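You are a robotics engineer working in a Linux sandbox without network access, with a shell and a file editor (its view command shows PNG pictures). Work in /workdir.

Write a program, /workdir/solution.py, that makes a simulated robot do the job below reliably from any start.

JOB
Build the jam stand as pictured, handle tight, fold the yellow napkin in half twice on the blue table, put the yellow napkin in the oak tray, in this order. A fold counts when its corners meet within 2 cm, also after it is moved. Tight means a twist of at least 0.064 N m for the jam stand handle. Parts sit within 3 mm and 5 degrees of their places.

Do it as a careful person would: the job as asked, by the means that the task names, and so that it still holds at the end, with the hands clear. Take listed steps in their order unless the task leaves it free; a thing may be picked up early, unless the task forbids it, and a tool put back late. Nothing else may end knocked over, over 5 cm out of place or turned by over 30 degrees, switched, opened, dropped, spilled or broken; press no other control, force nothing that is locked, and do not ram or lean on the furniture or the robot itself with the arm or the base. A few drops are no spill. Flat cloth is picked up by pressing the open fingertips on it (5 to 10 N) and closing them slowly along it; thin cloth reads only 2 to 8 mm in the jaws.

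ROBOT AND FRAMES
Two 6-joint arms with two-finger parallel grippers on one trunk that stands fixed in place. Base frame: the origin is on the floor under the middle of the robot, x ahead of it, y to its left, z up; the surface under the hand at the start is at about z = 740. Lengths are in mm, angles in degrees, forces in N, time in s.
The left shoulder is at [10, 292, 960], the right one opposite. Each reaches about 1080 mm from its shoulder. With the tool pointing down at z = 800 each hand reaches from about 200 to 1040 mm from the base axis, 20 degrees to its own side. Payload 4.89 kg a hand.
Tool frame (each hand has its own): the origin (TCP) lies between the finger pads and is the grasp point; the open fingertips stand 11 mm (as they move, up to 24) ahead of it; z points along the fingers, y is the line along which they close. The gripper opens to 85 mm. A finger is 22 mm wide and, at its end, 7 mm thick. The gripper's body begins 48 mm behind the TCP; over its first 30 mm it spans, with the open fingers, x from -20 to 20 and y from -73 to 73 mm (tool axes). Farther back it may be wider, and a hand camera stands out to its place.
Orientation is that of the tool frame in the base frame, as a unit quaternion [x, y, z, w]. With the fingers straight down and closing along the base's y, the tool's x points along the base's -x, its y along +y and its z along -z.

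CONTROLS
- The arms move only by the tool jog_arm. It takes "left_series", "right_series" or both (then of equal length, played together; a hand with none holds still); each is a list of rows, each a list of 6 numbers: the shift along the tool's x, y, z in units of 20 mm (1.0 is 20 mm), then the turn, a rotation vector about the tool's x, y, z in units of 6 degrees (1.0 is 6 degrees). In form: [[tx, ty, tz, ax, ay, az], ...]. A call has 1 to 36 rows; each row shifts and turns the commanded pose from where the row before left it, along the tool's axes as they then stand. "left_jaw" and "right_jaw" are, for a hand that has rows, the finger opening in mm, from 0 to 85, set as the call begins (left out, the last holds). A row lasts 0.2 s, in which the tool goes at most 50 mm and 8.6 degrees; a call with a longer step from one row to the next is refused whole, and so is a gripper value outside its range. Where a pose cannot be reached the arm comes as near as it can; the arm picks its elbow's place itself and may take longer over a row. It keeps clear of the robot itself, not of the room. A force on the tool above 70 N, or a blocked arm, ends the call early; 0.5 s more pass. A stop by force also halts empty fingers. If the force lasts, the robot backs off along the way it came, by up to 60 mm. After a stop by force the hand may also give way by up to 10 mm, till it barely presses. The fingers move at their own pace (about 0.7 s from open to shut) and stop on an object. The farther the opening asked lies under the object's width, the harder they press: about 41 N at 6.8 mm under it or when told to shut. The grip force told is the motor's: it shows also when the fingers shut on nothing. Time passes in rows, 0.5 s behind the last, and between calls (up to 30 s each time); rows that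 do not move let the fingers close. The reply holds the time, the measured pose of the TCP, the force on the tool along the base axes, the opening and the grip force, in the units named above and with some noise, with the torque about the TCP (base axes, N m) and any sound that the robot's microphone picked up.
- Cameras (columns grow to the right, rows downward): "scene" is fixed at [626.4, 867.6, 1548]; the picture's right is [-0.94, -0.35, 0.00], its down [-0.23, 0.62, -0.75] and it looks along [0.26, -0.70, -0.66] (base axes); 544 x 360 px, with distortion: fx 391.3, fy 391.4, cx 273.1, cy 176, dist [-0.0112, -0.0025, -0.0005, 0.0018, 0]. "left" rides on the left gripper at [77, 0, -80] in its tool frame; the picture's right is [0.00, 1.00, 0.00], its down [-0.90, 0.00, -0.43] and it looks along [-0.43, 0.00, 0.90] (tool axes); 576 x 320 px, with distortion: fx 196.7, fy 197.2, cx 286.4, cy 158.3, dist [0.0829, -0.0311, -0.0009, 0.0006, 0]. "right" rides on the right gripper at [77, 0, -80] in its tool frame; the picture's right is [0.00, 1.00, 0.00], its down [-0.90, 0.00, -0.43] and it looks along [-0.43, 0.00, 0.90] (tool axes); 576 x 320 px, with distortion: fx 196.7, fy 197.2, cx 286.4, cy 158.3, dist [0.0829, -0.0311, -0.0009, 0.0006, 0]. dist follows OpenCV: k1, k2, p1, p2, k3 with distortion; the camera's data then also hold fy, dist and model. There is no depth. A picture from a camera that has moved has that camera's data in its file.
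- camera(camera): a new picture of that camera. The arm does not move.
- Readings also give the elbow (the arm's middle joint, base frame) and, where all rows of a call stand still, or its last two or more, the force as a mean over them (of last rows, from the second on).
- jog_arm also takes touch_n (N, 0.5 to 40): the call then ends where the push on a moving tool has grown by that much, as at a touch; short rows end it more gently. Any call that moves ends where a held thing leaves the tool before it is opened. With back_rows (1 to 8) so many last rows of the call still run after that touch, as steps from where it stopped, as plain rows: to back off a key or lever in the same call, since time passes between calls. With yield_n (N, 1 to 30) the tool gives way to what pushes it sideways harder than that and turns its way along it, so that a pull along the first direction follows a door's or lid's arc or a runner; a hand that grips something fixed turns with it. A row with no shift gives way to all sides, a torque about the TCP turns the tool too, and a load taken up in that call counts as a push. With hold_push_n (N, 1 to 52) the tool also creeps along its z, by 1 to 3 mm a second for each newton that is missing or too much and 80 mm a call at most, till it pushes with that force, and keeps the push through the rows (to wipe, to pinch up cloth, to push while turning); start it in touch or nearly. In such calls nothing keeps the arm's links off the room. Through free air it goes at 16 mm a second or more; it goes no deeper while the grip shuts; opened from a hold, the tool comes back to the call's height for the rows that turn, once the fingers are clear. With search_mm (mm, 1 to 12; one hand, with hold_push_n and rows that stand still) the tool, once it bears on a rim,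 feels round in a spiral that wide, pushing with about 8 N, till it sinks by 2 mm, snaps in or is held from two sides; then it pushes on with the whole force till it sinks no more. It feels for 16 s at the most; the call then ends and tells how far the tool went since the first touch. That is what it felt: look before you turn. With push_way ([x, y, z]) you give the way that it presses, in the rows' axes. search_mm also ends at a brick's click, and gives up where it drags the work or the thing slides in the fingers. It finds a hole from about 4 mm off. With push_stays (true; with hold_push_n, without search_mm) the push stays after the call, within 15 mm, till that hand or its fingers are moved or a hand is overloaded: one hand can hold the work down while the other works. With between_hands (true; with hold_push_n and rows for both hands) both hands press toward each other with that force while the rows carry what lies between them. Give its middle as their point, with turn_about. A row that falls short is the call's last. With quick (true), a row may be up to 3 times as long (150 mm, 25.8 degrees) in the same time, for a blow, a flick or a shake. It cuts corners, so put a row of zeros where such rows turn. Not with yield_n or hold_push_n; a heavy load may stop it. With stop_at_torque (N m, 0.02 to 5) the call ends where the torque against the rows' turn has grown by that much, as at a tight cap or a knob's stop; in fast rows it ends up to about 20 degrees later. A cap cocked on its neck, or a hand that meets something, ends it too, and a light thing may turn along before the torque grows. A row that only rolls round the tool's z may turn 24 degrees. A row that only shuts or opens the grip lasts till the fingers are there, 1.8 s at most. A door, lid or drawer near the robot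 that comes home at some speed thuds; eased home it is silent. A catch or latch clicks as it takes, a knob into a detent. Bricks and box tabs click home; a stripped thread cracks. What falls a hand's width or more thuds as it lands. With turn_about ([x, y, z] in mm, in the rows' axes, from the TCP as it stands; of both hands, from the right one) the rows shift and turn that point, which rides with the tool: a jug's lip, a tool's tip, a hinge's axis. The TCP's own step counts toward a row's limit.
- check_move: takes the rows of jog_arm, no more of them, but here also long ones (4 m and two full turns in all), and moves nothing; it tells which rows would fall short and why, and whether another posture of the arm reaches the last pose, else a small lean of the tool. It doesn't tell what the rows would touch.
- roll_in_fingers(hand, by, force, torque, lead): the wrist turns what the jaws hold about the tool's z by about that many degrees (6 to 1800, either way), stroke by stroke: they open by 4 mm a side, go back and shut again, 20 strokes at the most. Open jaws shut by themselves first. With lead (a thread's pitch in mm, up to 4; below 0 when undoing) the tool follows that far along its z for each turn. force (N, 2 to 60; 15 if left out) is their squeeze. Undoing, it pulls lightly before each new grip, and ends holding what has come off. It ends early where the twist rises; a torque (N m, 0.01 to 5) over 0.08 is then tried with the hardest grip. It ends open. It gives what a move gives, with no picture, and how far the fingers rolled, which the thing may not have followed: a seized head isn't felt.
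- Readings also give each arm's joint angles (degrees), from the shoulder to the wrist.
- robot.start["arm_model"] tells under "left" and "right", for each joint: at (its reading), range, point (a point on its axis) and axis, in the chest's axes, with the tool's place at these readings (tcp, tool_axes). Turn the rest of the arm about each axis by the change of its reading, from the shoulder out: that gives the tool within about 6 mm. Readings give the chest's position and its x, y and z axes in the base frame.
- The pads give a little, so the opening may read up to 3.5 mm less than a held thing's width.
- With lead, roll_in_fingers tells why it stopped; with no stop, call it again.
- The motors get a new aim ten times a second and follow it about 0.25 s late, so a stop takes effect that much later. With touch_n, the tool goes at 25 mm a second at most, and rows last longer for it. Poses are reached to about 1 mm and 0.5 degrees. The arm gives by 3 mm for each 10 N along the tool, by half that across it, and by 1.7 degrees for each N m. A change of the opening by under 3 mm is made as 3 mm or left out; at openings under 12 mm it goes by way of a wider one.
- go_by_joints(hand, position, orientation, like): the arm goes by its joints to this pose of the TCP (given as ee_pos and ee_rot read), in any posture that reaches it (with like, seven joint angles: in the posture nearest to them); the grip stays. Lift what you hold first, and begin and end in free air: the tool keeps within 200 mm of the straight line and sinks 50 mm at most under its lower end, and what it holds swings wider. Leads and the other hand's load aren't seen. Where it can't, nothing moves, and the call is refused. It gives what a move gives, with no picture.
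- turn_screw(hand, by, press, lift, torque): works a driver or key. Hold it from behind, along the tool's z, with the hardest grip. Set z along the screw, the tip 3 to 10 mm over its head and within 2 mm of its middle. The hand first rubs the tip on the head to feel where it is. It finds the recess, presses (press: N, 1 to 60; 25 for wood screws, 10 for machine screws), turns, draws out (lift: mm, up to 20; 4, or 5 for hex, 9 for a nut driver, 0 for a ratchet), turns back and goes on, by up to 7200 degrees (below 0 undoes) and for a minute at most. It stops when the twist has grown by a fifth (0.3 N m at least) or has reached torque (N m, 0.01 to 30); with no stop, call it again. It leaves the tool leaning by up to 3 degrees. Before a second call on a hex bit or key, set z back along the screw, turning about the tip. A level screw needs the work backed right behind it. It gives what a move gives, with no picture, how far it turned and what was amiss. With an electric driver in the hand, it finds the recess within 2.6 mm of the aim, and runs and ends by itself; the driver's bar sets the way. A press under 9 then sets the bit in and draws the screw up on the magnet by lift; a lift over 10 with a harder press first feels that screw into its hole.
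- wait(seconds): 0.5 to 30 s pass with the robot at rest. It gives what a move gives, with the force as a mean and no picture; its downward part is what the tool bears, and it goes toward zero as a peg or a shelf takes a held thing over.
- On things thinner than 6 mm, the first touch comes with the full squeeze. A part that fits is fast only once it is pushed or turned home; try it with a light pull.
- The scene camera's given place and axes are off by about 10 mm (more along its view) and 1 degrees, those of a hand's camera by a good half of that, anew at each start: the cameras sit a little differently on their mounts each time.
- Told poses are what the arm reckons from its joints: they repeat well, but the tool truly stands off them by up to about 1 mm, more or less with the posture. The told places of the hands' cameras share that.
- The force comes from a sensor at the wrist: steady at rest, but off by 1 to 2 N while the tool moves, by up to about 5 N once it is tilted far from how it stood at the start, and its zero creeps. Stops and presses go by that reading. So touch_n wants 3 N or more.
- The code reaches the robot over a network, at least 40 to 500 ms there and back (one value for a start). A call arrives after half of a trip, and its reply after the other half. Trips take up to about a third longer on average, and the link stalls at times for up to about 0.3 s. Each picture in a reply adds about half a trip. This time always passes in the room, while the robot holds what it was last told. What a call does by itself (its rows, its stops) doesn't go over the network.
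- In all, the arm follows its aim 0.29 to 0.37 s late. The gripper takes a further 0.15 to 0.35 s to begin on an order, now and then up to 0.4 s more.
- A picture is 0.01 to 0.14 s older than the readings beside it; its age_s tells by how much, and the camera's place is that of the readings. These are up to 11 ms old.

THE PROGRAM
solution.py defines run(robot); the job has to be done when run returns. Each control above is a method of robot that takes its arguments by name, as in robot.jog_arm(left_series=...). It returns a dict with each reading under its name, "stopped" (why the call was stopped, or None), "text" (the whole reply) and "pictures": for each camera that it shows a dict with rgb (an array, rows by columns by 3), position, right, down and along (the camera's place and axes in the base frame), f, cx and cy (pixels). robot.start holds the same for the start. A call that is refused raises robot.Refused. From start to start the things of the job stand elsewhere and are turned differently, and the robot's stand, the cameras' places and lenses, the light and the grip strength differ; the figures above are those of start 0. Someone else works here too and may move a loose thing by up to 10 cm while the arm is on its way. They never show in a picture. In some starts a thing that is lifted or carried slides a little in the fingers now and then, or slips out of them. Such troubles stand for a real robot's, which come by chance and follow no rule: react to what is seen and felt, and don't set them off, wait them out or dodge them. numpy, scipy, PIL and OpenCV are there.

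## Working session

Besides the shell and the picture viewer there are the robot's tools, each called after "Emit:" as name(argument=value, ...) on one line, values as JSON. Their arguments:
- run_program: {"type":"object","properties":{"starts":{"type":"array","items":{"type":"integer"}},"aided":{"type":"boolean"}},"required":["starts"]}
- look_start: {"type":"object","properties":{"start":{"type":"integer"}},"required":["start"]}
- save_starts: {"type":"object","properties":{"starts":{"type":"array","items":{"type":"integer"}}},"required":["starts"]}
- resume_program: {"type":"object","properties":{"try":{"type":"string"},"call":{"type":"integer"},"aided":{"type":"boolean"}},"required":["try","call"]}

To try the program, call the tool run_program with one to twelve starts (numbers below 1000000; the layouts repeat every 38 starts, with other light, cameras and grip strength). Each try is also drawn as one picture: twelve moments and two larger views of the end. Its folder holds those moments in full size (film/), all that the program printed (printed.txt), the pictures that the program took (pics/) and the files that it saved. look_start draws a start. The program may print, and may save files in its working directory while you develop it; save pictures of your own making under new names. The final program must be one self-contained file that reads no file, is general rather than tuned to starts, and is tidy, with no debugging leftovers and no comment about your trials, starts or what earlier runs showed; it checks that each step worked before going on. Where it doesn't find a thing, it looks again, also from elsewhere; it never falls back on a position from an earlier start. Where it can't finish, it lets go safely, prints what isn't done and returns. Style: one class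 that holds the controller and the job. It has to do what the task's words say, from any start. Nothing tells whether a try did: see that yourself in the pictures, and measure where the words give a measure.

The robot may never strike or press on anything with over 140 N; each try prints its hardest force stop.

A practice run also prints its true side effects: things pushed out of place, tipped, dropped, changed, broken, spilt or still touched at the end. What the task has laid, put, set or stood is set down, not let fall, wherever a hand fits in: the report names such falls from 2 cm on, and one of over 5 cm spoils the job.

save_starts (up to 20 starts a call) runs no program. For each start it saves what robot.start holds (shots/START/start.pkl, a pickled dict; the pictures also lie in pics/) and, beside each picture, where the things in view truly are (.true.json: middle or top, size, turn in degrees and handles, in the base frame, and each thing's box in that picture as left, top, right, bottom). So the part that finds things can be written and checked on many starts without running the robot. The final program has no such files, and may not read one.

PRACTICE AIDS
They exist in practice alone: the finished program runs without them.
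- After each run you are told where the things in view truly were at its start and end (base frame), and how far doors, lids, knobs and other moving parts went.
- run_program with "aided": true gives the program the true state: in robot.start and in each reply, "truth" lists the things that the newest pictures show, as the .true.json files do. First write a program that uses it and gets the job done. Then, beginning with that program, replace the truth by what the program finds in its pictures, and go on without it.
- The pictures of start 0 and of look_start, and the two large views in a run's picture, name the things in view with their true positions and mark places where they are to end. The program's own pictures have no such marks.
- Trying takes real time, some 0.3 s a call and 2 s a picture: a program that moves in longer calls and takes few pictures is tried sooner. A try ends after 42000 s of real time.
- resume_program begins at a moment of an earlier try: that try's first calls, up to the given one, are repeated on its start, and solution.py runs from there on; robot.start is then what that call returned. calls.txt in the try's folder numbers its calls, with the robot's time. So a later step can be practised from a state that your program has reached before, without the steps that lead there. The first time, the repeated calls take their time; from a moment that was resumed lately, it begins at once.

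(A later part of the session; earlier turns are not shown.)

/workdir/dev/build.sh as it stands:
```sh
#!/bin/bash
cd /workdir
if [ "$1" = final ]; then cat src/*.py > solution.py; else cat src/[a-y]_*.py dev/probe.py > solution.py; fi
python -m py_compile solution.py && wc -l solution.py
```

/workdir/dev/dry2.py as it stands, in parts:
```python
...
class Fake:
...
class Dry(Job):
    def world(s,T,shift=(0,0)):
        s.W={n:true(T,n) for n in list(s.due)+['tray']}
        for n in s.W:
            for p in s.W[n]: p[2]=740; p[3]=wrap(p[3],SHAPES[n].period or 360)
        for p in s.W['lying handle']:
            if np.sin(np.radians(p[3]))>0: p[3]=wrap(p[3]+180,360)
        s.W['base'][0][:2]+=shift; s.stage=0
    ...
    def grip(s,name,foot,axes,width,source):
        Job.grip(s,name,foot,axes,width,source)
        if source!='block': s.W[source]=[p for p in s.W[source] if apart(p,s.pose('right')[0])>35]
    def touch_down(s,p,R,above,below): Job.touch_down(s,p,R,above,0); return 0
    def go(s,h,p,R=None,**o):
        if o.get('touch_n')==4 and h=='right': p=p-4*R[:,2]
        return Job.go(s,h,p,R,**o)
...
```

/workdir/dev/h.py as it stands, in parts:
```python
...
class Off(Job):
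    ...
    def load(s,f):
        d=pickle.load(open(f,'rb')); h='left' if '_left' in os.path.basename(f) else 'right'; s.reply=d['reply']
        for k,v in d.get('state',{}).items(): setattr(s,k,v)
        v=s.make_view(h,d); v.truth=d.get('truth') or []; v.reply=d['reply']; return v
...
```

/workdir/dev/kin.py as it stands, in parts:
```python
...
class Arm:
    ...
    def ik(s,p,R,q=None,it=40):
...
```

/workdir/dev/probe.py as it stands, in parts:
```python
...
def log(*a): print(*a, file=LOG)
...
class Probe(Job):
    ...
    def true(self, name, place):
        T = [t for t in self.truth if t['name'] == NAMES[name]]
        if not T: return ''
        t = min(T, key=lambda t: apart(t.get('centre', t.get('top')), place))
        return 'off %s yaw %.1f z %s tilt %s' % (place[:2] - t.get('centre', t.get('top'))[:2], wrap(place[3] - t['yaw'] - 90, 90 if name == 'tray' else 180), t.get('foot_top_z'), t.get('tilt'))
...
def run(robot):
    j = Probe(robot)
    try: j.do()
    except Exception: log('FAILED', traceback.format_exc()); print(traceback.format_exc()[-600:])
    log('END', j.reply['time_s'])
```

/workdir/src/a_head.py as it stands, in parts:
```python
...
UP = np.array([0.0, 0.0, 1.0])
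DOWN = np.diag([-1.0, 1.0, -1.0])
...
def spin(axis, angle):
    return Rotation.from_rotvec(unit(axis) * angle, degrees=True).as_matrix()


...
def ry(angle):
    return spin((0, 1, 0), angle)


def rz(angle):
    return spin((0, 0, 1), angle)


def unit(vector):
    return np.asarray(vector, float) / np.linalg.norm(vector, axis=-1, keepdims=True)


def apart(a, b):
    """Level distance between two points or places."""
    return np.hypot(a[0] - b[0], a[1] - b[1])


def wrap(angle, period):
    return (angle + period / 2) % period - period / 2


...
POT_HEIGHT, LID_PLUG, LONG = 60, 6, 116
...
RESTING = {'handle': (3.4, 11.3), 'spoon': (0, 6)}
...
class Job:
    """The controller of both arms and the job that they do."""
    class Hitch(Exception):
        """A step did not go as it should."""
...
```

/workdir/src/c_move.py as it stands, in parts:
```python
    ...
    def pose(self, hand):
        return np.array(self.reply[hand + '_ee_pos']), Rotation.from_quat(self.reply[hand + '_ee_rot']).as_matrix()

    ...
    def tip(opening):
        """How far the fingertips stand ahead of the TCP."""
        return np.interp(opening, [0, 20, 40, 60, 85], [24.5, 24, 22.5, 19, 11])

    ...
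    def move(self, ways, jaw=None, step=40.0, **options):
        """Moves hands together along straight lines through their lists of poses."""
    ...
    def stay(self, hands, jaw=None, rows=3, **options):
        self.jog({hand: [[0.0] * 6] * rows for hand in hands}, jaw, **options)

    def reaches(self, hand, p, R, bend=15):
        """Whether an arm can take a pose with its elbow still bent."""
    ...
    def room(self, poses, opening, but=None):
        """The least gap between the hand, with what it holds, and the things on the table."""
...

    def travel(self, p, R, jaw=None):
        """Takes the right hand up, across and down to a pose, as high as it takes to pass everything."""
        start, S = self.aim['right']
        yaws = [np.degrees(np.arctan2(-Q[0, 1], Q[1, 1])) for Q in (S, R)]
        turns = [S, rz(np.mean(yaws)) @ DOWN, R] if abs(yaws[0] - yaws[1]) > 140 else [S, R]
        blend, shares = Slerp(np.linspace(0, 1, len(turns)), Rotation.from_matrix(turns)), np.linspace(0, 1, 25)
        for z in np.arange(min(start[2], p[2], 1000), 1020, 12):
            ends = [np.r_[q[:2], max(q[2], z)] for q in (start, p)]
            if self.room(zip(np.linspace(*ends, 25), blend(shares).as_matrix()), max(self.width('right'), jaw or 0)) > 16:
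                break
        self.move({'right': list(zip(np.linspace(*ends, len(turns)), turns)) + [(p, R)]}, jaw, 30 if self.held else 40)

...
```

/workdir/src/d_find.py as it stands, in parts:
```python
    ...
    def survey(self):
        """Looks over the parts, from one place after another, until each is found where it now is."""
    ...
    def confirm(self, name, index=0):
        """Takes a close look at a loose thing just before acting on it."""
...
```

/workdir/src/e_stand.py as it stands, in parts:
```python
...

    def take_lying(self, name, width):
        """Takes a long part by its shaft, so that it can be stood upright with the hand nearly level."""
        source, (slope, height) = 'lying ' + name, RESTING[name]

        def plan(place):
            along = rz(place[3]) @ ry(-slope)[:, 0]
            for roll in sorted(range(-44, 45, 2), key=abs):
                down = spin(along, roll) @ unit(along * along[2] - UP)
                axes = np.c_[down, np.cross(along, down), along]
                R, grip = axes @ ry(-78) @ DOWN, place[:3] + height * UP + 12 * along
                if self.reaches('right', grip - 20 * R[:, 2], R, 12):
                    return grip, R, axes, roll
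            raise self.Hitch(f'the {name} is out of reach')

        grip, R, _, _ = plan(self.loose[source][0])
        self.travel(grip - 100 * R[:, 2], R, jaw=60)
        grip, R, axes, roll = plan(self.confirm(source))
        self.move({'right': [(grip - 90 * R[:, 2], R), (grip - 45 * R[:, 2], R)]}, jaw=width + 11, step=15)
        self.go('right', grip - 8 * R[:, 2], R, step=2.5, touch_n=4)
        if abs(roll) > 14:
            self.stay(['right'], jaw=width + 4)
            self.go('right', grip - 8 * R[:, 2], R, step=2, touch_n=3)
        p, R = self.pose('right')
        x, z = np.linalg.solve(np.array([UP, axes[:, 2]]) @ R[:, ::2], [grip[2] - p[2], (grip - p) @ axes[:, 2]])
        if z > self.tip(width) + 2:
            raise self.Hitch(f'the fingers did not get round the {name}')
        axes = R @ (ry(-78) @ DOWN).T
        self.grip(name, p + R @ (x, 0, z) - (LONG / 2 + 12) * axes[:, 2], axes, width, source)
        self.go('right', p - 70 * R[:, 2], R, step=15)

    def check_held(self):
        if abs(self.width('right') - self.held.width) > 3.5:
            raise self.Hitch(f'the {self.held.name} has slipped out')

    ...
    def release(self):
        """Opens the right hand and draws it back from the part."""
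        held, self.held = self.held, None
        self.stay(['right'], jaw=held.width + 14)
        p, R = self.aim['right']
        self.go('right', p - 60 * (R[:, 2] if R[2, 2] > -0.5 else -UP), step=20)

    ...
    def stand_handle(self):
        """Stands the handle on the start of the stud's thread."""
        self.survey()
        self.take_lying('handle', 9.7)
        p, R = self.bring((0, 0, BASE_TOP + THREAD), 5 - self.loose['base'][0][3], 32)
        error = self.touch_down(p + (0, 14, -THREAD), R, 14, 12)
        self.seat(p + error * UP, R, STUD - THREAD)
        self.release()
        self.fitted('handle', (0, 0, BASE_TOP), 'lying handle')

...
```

```bash
cd /workdir; python - <<'EOF'
s=open('src/e_stand.py').read()
a=s.index('    def take_lying('); b=s.index('    def check_held(')
new='''    def lying_grip(self, name, place, pitch):
        """How to take a lying part by its shaft, with the hand rolled round it no more than its reach demands.

        pitch: the angle from the part's foot to the fingers; stood upright, the hand then leans by as much.
        """
        slope, height = RESTING[name]
        along = rz(place[3]) @ ry(-slope)[:, 0]
        point = place[:3] + height * UP + 12 * along
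        for roll in sorted(range(-44, 45, 2), key=abs):
            down = spin(along, roll) @ unit(along * along[2] - UP)
            R = np.c_[down, np.cross(along, down), along] @ ry(-pitch) @ DOWN
            if self.reaches('right', point - 20 * R[:, 2], R, 12):
                return SimpleNamespace(point=point, R=R, along=along, roll=abs(roll))
        return SimpleNamespace(roll=90)

    def take_lying(self, name, width, pitch):
        source = 'lying ' + name
        plan = self.lying_grip(name, self.loose[source][0], pitch)
        if plan.roll < 45:
            self.travel(plan.point - 100 * plan.R[:, 2], plan.R, jaw=60)
            plan = self.lying_grip(name, self.confirm(source), pitch)
        if plan.roll > 45:
            raise self.Hitch(f'the {name} is out of reach')
        point, R = plan.point, plan.R
        self.move({'right': [(point - 90 * R[:, 2], R), (point - 45 * R[:, 2], R)]}, jaw=width + 11, step=15)
        self.go('right', point - 8 * R[:, 2], R, step=2.5, touch_n=4)
        if plan.roll > 14:
            self.stay(['right'], jaw=width + 4)
            self.go('right', point - 8 * R[:, 2], R, step=2, touch_n=3)
        p, R = self.pose('right')
        x, z = np.linalg.solve(np.array([UP, plan.along]) @ R[:, ::2], [point[2] - p[2], (point - p) @ plan.along])
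        if z > self.tip(width) + 2:
            raise self.Hitch(f'the fingers did not get round the {name}')
        axes = R @ (ry(-pitch) @ DOWN).T
        self.grip(name, p + R @ (x, 0, z) - (LONG / 2 + 12) * axes[:, 2], axes, width, source)
        self.go('right', p - 70 * R[:, 2], R, step=15)

    def fetch(self, name, width):
        """Lays a part that lies far out nearer by, across the arm."""
        source = 'lying ' + name
        place = self.loose[source][0]
        self.take_lying(name, width, min(range(78, 125, 9), key=lambda pitch: self.lying_grip(name, place, pitch).roll))
        p, R = self.held.taken
        R = rz(wrap(-90 - place[3], 360)) @ R
        spots = [p + (x, y, 0) for x in range(-160, -20, 10) for y in range(-100, 101, 20)]
        p = max(spots, key=lambda q: min(self.room([(q, R)], width + 14), 25) - apart(q, p - (90, 0, 0)) / 20)
        self.travel(p + 40 * UP, R)
        self.touch_down(p, R, 10, 6)
        self.release()
        self.survey()

'''
s=s[:a]+new+s[b:]
s=s.replace("""        self.take_lying('handle', 9.7)
""","""        if self.lying_grip('handle', self.loose['lying handle'][0], 78).roll > 26:
            self.fetch('handle', 9.7)
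        self.take_lying('handle', 9.7, 78)
""")
open('src/e_stand.py','w').write(s)
s=open('dev/dry2.py').read()
s=s.replace("    def touch_down(s","""    def release(s):
        if s.held.name=='handle' and sys._getframe(1).f_code.co_name=='fetch':
            p,R=s.pose('right'); c=p+R@(s.held.foot+58*s.held.axes[:,2]); a=R@s.held.axes[:,2]; s.W['lying handle']=[np.r_[c[:2],740,np.degrees(np.arctan2(a[1],a[0]))]]; print('   fetched to',s.W['lying handle'], s.lying_grip('handle',s.W['lying handle'][0],78).roll)
        Job.release(s)
    def touch_down(s""")
s=s.replace("        for n in s.W:\n            for p in s.W[n]: p[2]","        if not s.W['block']: s.W['block']=[np.mean(true(T,'spoon'),0)]\n        for n in s.W:\n            for p in s.W[n]: p[2]")
open('dev/dry2.py','w').write(s)
EOF
(python dev/dry2.py $(seq 0 18) > /tmp/a.txt 2>&1 & python dev/dry2.py $(seq 19 37) > /tmp/b.txt 2>&1; wait); cat /tmp/a.txt /tmp/b.txt | cut -c1-260
```

```text
0 time 435 calls 125
1 call 14 travel<fetch<stand_handle {'right': (3, 8, False, np.False_, array([1000., -277.,  808.]), array([  9.,  89.,   2.,  98., 126.,  83.]), 14), 'rightlow': (4, 683)} near 566
1 call 15 touch_down<touch_down<fetch<stand_handle {'right': (0, 5, False, np.False_, array([ 992., -297.,  802.]), array([  8.,  99.,   2.,  75., 127.,  99.]), 2), 'rightlow': (0, 666)} near 629
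1 call 16 touch_down<touch_down<fetch<stand_handle {'right': (0, 7, False, np.False_, array([ 992., -297.,  770.]), array([  8., 101.,   2.,  78., 127.,  99.]), 1), 'rightlow': (0, 638)} near 587
   fetched to [array([ 993.06, -291.69,  740.  ,  -90.  ])] 4
1 call 17 stay<release<release<fetch<stand_handle {'right': (0, 3, False, np.False_, array([ 992., -297.,  762.]), array([  8.,  94.,   2.,  84., 127., 100.]), 10), 'rightlow': (0, 743)} near 588
1 call 18 release<release<fetch<stand_handle {'right': (0, 5, False, np.False_, array([ 992., -297.,  777.]), array([  8., 100.,   2.,  78., 127.,  99.]), 4), 'rightlow': (0, 659)} near 620
1 call 19 travel<survey<fetch<stand_handle {'right': (0, 16, False, np.False_, array([ 992., -297.,  822.]), array([  8.,  94.,   2.,  77., 127.,  99.]), 1), 'rightlow': (0, 743)} near 590
1 call 25 travel<bring<stand_handle {'right': (1, 20, True, np.False_, array([ 987., -316.,  873.]), array([-4., 78.,  3., 85., 81., 86.]), 7)} near 608
1 time 460 calls 134
   fetched to [array([ 995.81, -227.2 ,  740.  ,  -90.  ])] 6
2 call 27 travel<bring<stand_handle {'right': (2, 20, False, np.False_, array([ 987., -251.,  893.]), array([-0., 79.,  2., 84., 81., 90.]), 6)} near 575
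2 time 460 calls 136
3 time 433 calls 123
4 call 9 travel<take_lying<stand_handle {'right': (10, 13, True, np.False_, array([ 960., -260.,  851.]), array([-1., 79.,  4., 81., 82., 78.]), 9)} near 689
4 call 14 travel<bring<stand_handle {'right': (0, 20, True, np.False_, array([ 960., -258.,  853.]), array([-0., 79.,  3., 80., 82., 78.]), 7)} near 586
4 time 428 calls 122
5 time 432 calls 125
6 call 9 travel<take_lying<stand_handle {'right': (10, 13, False, np.False_, array([ 979., -303.,  851.]), array([-4., 81.,  2., 82., 81., 69.]), 9)} near 698
6 call 10 take_lying<stand_handle {'right': (0, 6, True, np.False_, array([ 980., -301.,  841.]), array([-3., 81.,  2., 83., 81., 69.]), 2)} near 728
6 call 14 travel<bring<stand_handle {'right': (1, 17, True, np.False_, array([ 957., -300.,  836.]), array([ -3.,  64.,  37., 107.,  84.,  66.]), 31)} near 625
6 time 431 calls 123
7 time 430 calls 123
8 call 14 travel<bring<stand_handle {'right': (1, 20, False, np.False_, array([ 962., -233.,  881.]), array([ 1., 80.,  2., 78., 81., 93.]), 7)} near 582
8 time 431 calls 123
9 call 14 travel<bring<stand_handle {'right': (2, 22, False, np.False_, array([ 987., -252.,  893.]), array([  0.,  79.,   2.,  85.,  83., 106.]), 7)} near 578
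9 time 433 calls 123
10 time 431 calls 123
11 call 14 travel<bring<stand_handle {'right': (2, 20, True, np.False_, array([ 954., -244.,  893.]), array([ 0., 76.,  3., 79., 81., 85.]), 8)} near 566
11 time 429 calls 123
12 time 430 calls 123
13 time 431 calls 123
   fetched to [array([1023.67, -188.57,  740.  ,  -90.  ])] 16
14 time 465 calls 138
15 call 16 travel<bring<stand_handle {'right': (3, 17, True, np.False_, array([ 971., -281.,  886.]), array([ -3.,  60.,  41., 113.,  76.,  46.]), 30)} near 645
15 time 433 calls 125
16 time 428 calls 123
17 time 432 calls 123
18 call 14 travel<bring<stand_handle {'right': (2, 19, False, np.False_, array([ 994., -290.,  892.]), array([-3., 79.,  2., 84., 80., 77.]), 6)} near 611
18 time 432 calls 123
19 call 14 travel<bring<stand_handle {'right': (2, 19, False, np.False_, array([ 994., -281.,  892.]), array([-2., 80.,  2., 83., 80., 76.]), 6)} near 614
19 time 429 calls 123
20 call 14 travel<bring<stand_handle {'right': (2, 22, False, np.False_, array([ 988., -310.,  893.]), array([ -4.,  80.,   2.,  81.,  82., 106.]), 6)} near 597
20 time 432 calls 123
21 call 14 travel<bring<stand_handle {'right': (2, 17, True, np.False_, array([ 971., -326.,  879.]), array([ -5.,  61.,  39., 111.,  79.,  52.]), 29)} near 645
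21 time 430 calls 123
22 call 14 travel<bring<stand_handle {'right': (3, 18, True, np.False_, array([ 978., -291.,  891.]), array([ -3.,  61.,  39., 113.,  79.,  59.]), 29)} near 642
22 time 432 calls 123
23 time 432 calls 123
24 time 436 calls 125
25 time 434 calls 125
26 time 430 calls 123
27 call 14 travel<bring<stand_handle {'right': (1, 18, False, np.False_, array([ 982., -344.,  872.]), array([-7., 80.,  2., 80., 78., 50.]), 7)} near 659
27 call 20 release<release<stand_handle {'right': (3, 5, True, np.True_, array([ 594., -325.,  850.]), array([-12.,  59., 137., 274.,  73.,  -4.]), 3)} near 713
27 call 21 travel<tighten_handle {'right': (0, 14, True, np.True_, array([ 594., -325.,  850.]), array([-12.,  59., 137., 274.,  73.,  -4.]), 0)} near 641
27 time 431 calls 123
28 time 430 calls 123
29 time 432 calls 123
30 time 435 calls 125
31 time 432 calls 123
32 call 9 travel<take_lying<stand_handle {'right': (8, 11, False, np.False_, array([ 973., -306.,  851.]), array([-4., 80.,  2., 80., 81., 60.]), 11)} near 698
32 call 10 take_lying<stand_handle {'right': (0, 6, True, np.False_, array([ 973., -305.,  841.]), array([-4., 79.,  5., 83., 81., 60.]), 3)} near 730
32 call 14 travel<bring<stand_handle {'right': (0, 18, False, np.False_, array([ 973., -303.,  857.]), array([-4., 81.,  2., 79., 81., 60.]), 7)} near 617
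32 time 429 calls 123
33 time 435 calls 125
34 time 434 calls 125
35 call 9 travel<take_lying<stand_handle {'right': (9, 12, False, np.False_, array([ 970., -312.,  851.]), array([-4., 83.,  2., 76., 81., 63.]), 8)} near 698
35 call 10 take_lying<stand_handle {'right': (0, 6, False, np.False_, array([ 970., -311.,  841.]), array([-4., 82.,  2., 78., 81., 63.]), 2)} near 733
35 call 13 take_lying<stand_handle {'right': (4, 6, False, np.False_, array([ 970., -309.,  833.]), array([-4., 82.,  2., 80., 81., 63.]), 5)} near 733
35 call 14 travel<bring<stand_handle {'right': (0, 17, False, np.False_, array([ 970., -309.,  833.]), array([-4., 82.,  2., 80., 81., 63.]), 0)} near 621
35 time 429 calls 123
36 time 433 calls 125
37 call 9 travel<take_lying<stand_handle {'right': (13, 16, False, np.False_, array([ 983., -337.,  851.]), array([-5., 81.,  2., 82., 81., 97.]), 8)} near 698
37 call 10 take_lying<stand_handle {'right': (0, 5, True, np.False_, array([ 984., -336.,  841.]), array([-5., 80.,  4., 84., 81., 97.]), 2)} near 754
37 call 14 travel<bring<stand_handle {'right': (0, 21, False, np.False_, array([ 984., -335.,  857.]), array([-5., 82.,  2., 81., 81., 97.]), 6)} near 602
37 time 431 calls 123
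```

```bash
cd /workdir; cat > /tmp/t7.py <<'EOF'
exec(open('/workdir/dev/dry2.py').read().split("if __name__")[0])
f=Fake(0); A=f.arm['right']; print(A.lim)
for pitch in (78,72,66):
  for yaw in (-25,-10,5,20,35):
    row=[]
    for b in ((650,-400),(650,-330),(650,-260),(690,-300),(760,-330)):
        R=rz(yaw)@ry(-pitch)@DOWN; p=np.r_[b,835]-15*R[:,2]; o=[]
        for d in (0,45):
            q,ok=A.ik(p-d*R[:,2],R,np.array([-5,50,130,255,90,0.]),100); o.append('%d/%d/%d'%(q[3],q[4],q[2]) if ok else 'no')
        row.append(' '.join(o))
    print(pitch,yaw,' | '.join(row))
EOF
python /tmp/t7.py
```

```text
[[-170.  170.]
 [ -95.  112.]
 [   2.  164.]
 [ -66.  273.]
 [-170.  170.]
 [-175.  175.]]
78 -25 260/113/125 264/116/130 | 255/123/121 257/127/125 | 247/132/115 248/136/119 | 247/126/113 249/130/118 | 241/121/104 243/124/110
78 -10 267/87/130 274/87/136 | 264/99/127 269/101/133 | 258/110/122 262/113/128 | 256/104/120 260/105/126 | 248/99/111 252/100/117
78 5 267/62/131 275/57/139 | 267/73/130 274/71/137 | 264/85/127 270/85/134 | 259/79/123 266/78/130 | 250/76/113 256/75/121
78 20 259/39/130 263/32/137 | 263/49/130 269/43/137 | 263/60/128 270/56/135 | 257/55/123 263/51/131 | 247/54/113 251/51/120
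78 35 239/21/128 230/16/135 | 250/29/127 249/23/134 | 255/38/126 258/32/133 | 247/35/121 249/29/127 | 237/34/109 238/30/116
72 -25 252/112/127 255/114/133 | 246/122/124 247/125/129 | 238/130/119 238/134/123 | 238/124/116 239/128/121 | 232/120/107 234/122/113
72 -10 258/88/132 264/87/139 | 255/99/129 260/100/136 | 250/109/125 253/112/131 | 247/103/122 251/104/128 | 240/99/113 243/100/120
72 5 258/63/134 264/59/141 | 258/74/133 264/72/140 | 255/85/129 261/85/136 | 251/80/126 256/78/133 | 242/77/116 246/75/123
72 20 249/41/133 250/36/140 | 253/51/133 257/46/140 | 254/62/131 259/58/138 | 248/57/126 252/53/133 | 238/56/115 241/52/123
72 35 225/25/131 216/21/138 | 238/32/131 235/27/138 | 244/41/129 245/36/137 | 236/38/124 236/33/131 | 226/37/112 226/33/119
66 -25 242/110/129 244/113/135 | 236/119/126 237/123/131 | 229/128/121 227/131/125 | 229/122/118 229/125/123 | 223/118/109 224/120/115
66 -10 249/88/134 253/87/141 | 246/98/131 249/99/138 | 240/108/127 242/110/133 | 238/102/124 241/103/130 | 231/98/114 234/99/121
66 5 248/65/136 252/62/143 | 248/75/134 253/73/142 | 246/86/131 250/85/138 | 242/80/127 245/79/134 | 233/78/117 236/76/124
66 20 237/45/135 237/40/142 | 243/54/135 245/50/142 | 244/64/133 247/60/140 | 238/59/128 240/56/135 | 228/58/117 230/55/124
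66 35 214/30/133 205/27/139 | 226/36/133 222/32/140 | 233/44/132 233/40/139 | 225/41/126 224/37/133 | 215/41/114 214/38/121
```

```bash
cd /workdir; python - <<'EOF'
def sub(f,a,b,n=1):
    s=open(f).read(); assert s.count(a)>=1,(f,a); open(f,'w').write(s.replace(a,b) if n==0 else s.replace(a,b,n))
f='src/e_stand.py'
sub(f,"if self.reaches('right', point - 20 * R[:, 2], R, 12):","if all(self.reaches('right', point - back * R[:, 2], R, 12) for back in (15, 95)):")
sub(f,"self.travel(plan.point - 100 * plan.R[:, 2]","self.travel(plan.point - 95 * plan.R[:, 2]")
sub(f,"[(point - 90 * R[:, 2], R), (point - 45","[(point - 85 * R[:, 2], R), (point - 45")
sub(f,"self.loose['lying handle'][0], 78).roll > 26","self.loose['lying handle'][0], 72).roll > 26")
sub(f,"take_lying('handle', 9.7, 78)","take_lying('handle', 9.7, 72)")
sub(f,"""min(range(78, 125, 9), key=lambda pitch: self.lying_grip(name, place, pitch).roll))
        p, R = self.held.taken
        R = rz(wrap(-90 - place[3], 360)) @ R
        spots = [p + (x, y, 0) for x in range(-160, -20, 10) for y in range(-100, 101, 20)]
        p = max(spots, key=lambda q: min(self.room([(q, R)], width + 14), 25) - apart(q, p - (90, 0, 0)) / 20)
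        self.travel(p + 40 * UP, R)
""","""min(range(72, 120, 9), key=lambda pitch: self.lying_grip(name, place, pitch).roll + pitch / 5))
        start, S = self.held.taken
        turn = wrap(-90 - place[3], 360)
        spots = [(min(self.room([(p, R)], width + 14), 25) - apart(p, start - (90, 0, 0)) / 20 + 10 * share, p, R)
                 for share in (0, 0.5, 1) for R in [rz(share * turn) @ S]
                 for p in start + np.mgrid[-160:-20:15, -100:101:25, 0:1].reshape(3, -1).T]
        p, R = next(((p, R) for _, p, R in sorted(spots, key=lambda spot: -spot[0])
                     if self.reaches('right', p + 60 * UP, R)), self.held.taken)
        self.travel(p + 40 * UP, R)
""")
f='src/c_move.py'
sub(f,"""            ends = [np.r_[q[:2], max(q[2], z)] for q in (start, p)]
""","""            ends = [self.raised(q, Q, z) for q, Q in ((start, S), (p, R))]
""")
sub(f,"""    def travel(self""","""    def raised(self, p, R, z):
        \"\"\"A position of the right hand lifted to a height, and drawn in if that is beyond its reach.\"\"\"
        if p[2] >= z:
            return p
        for back in range(0, 120, 12):
            if self.reaches('right', np.array([p[0] - back, p[1], z]), R, 10):
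                break
        return np.array([p[0] - back, p[1], z])

    def travel(self""")
sub('dev/dry2.py',"[0],78).roll","[0],72).roll")
EOF
(python dev/dry2.py $(seq 0 18) > /tmp/a.txt 2>&1 & python dev/dry2.py $(seq 19 37) > /tmp/b.txt 2>&1; wait); cat /tmp/a.txt /tmp/b.txt | cut -c1-260 | grep -v "^[0-9]* time"
```

```text
   fetched to [array([ 988.76, -346.75,  740.  ,  -90.  ])] 4
   fetched to [array([1000.57, -227.23,  740.  ,  -90.  ])] 8
   fetched to [array([1018.54, -178.59,  740.  ,  -90.  ])] 14
15 call 16 travel<bring<stand_handle {'right': (3, 17, True, np.False_, array([ 972., -290.,  883.]), array([ -6.,  61.,  40., 111.,  69.,  42.]), 30)} near 663
```

```bash
cd /workdir; (SH="(-15,-90)" python dev/dry2.py 0 3 27 > /tmp/a.txt 2>&1 & SH="(70,-70)" python dev/dry2.py 0 3 27 > /tmp/b.txt 2>&1; wait); cat /tmp/a.txt /tmp/b.txt | cut -c1-260; dev/build.sh
```

```text
0 time 435 calls 125
3 time 432 calls 123
27 time 432 calls 123
0 time 432 calls 125
3 time 432 calls 123
27 time 430 calls 123
1118 solution.py
```

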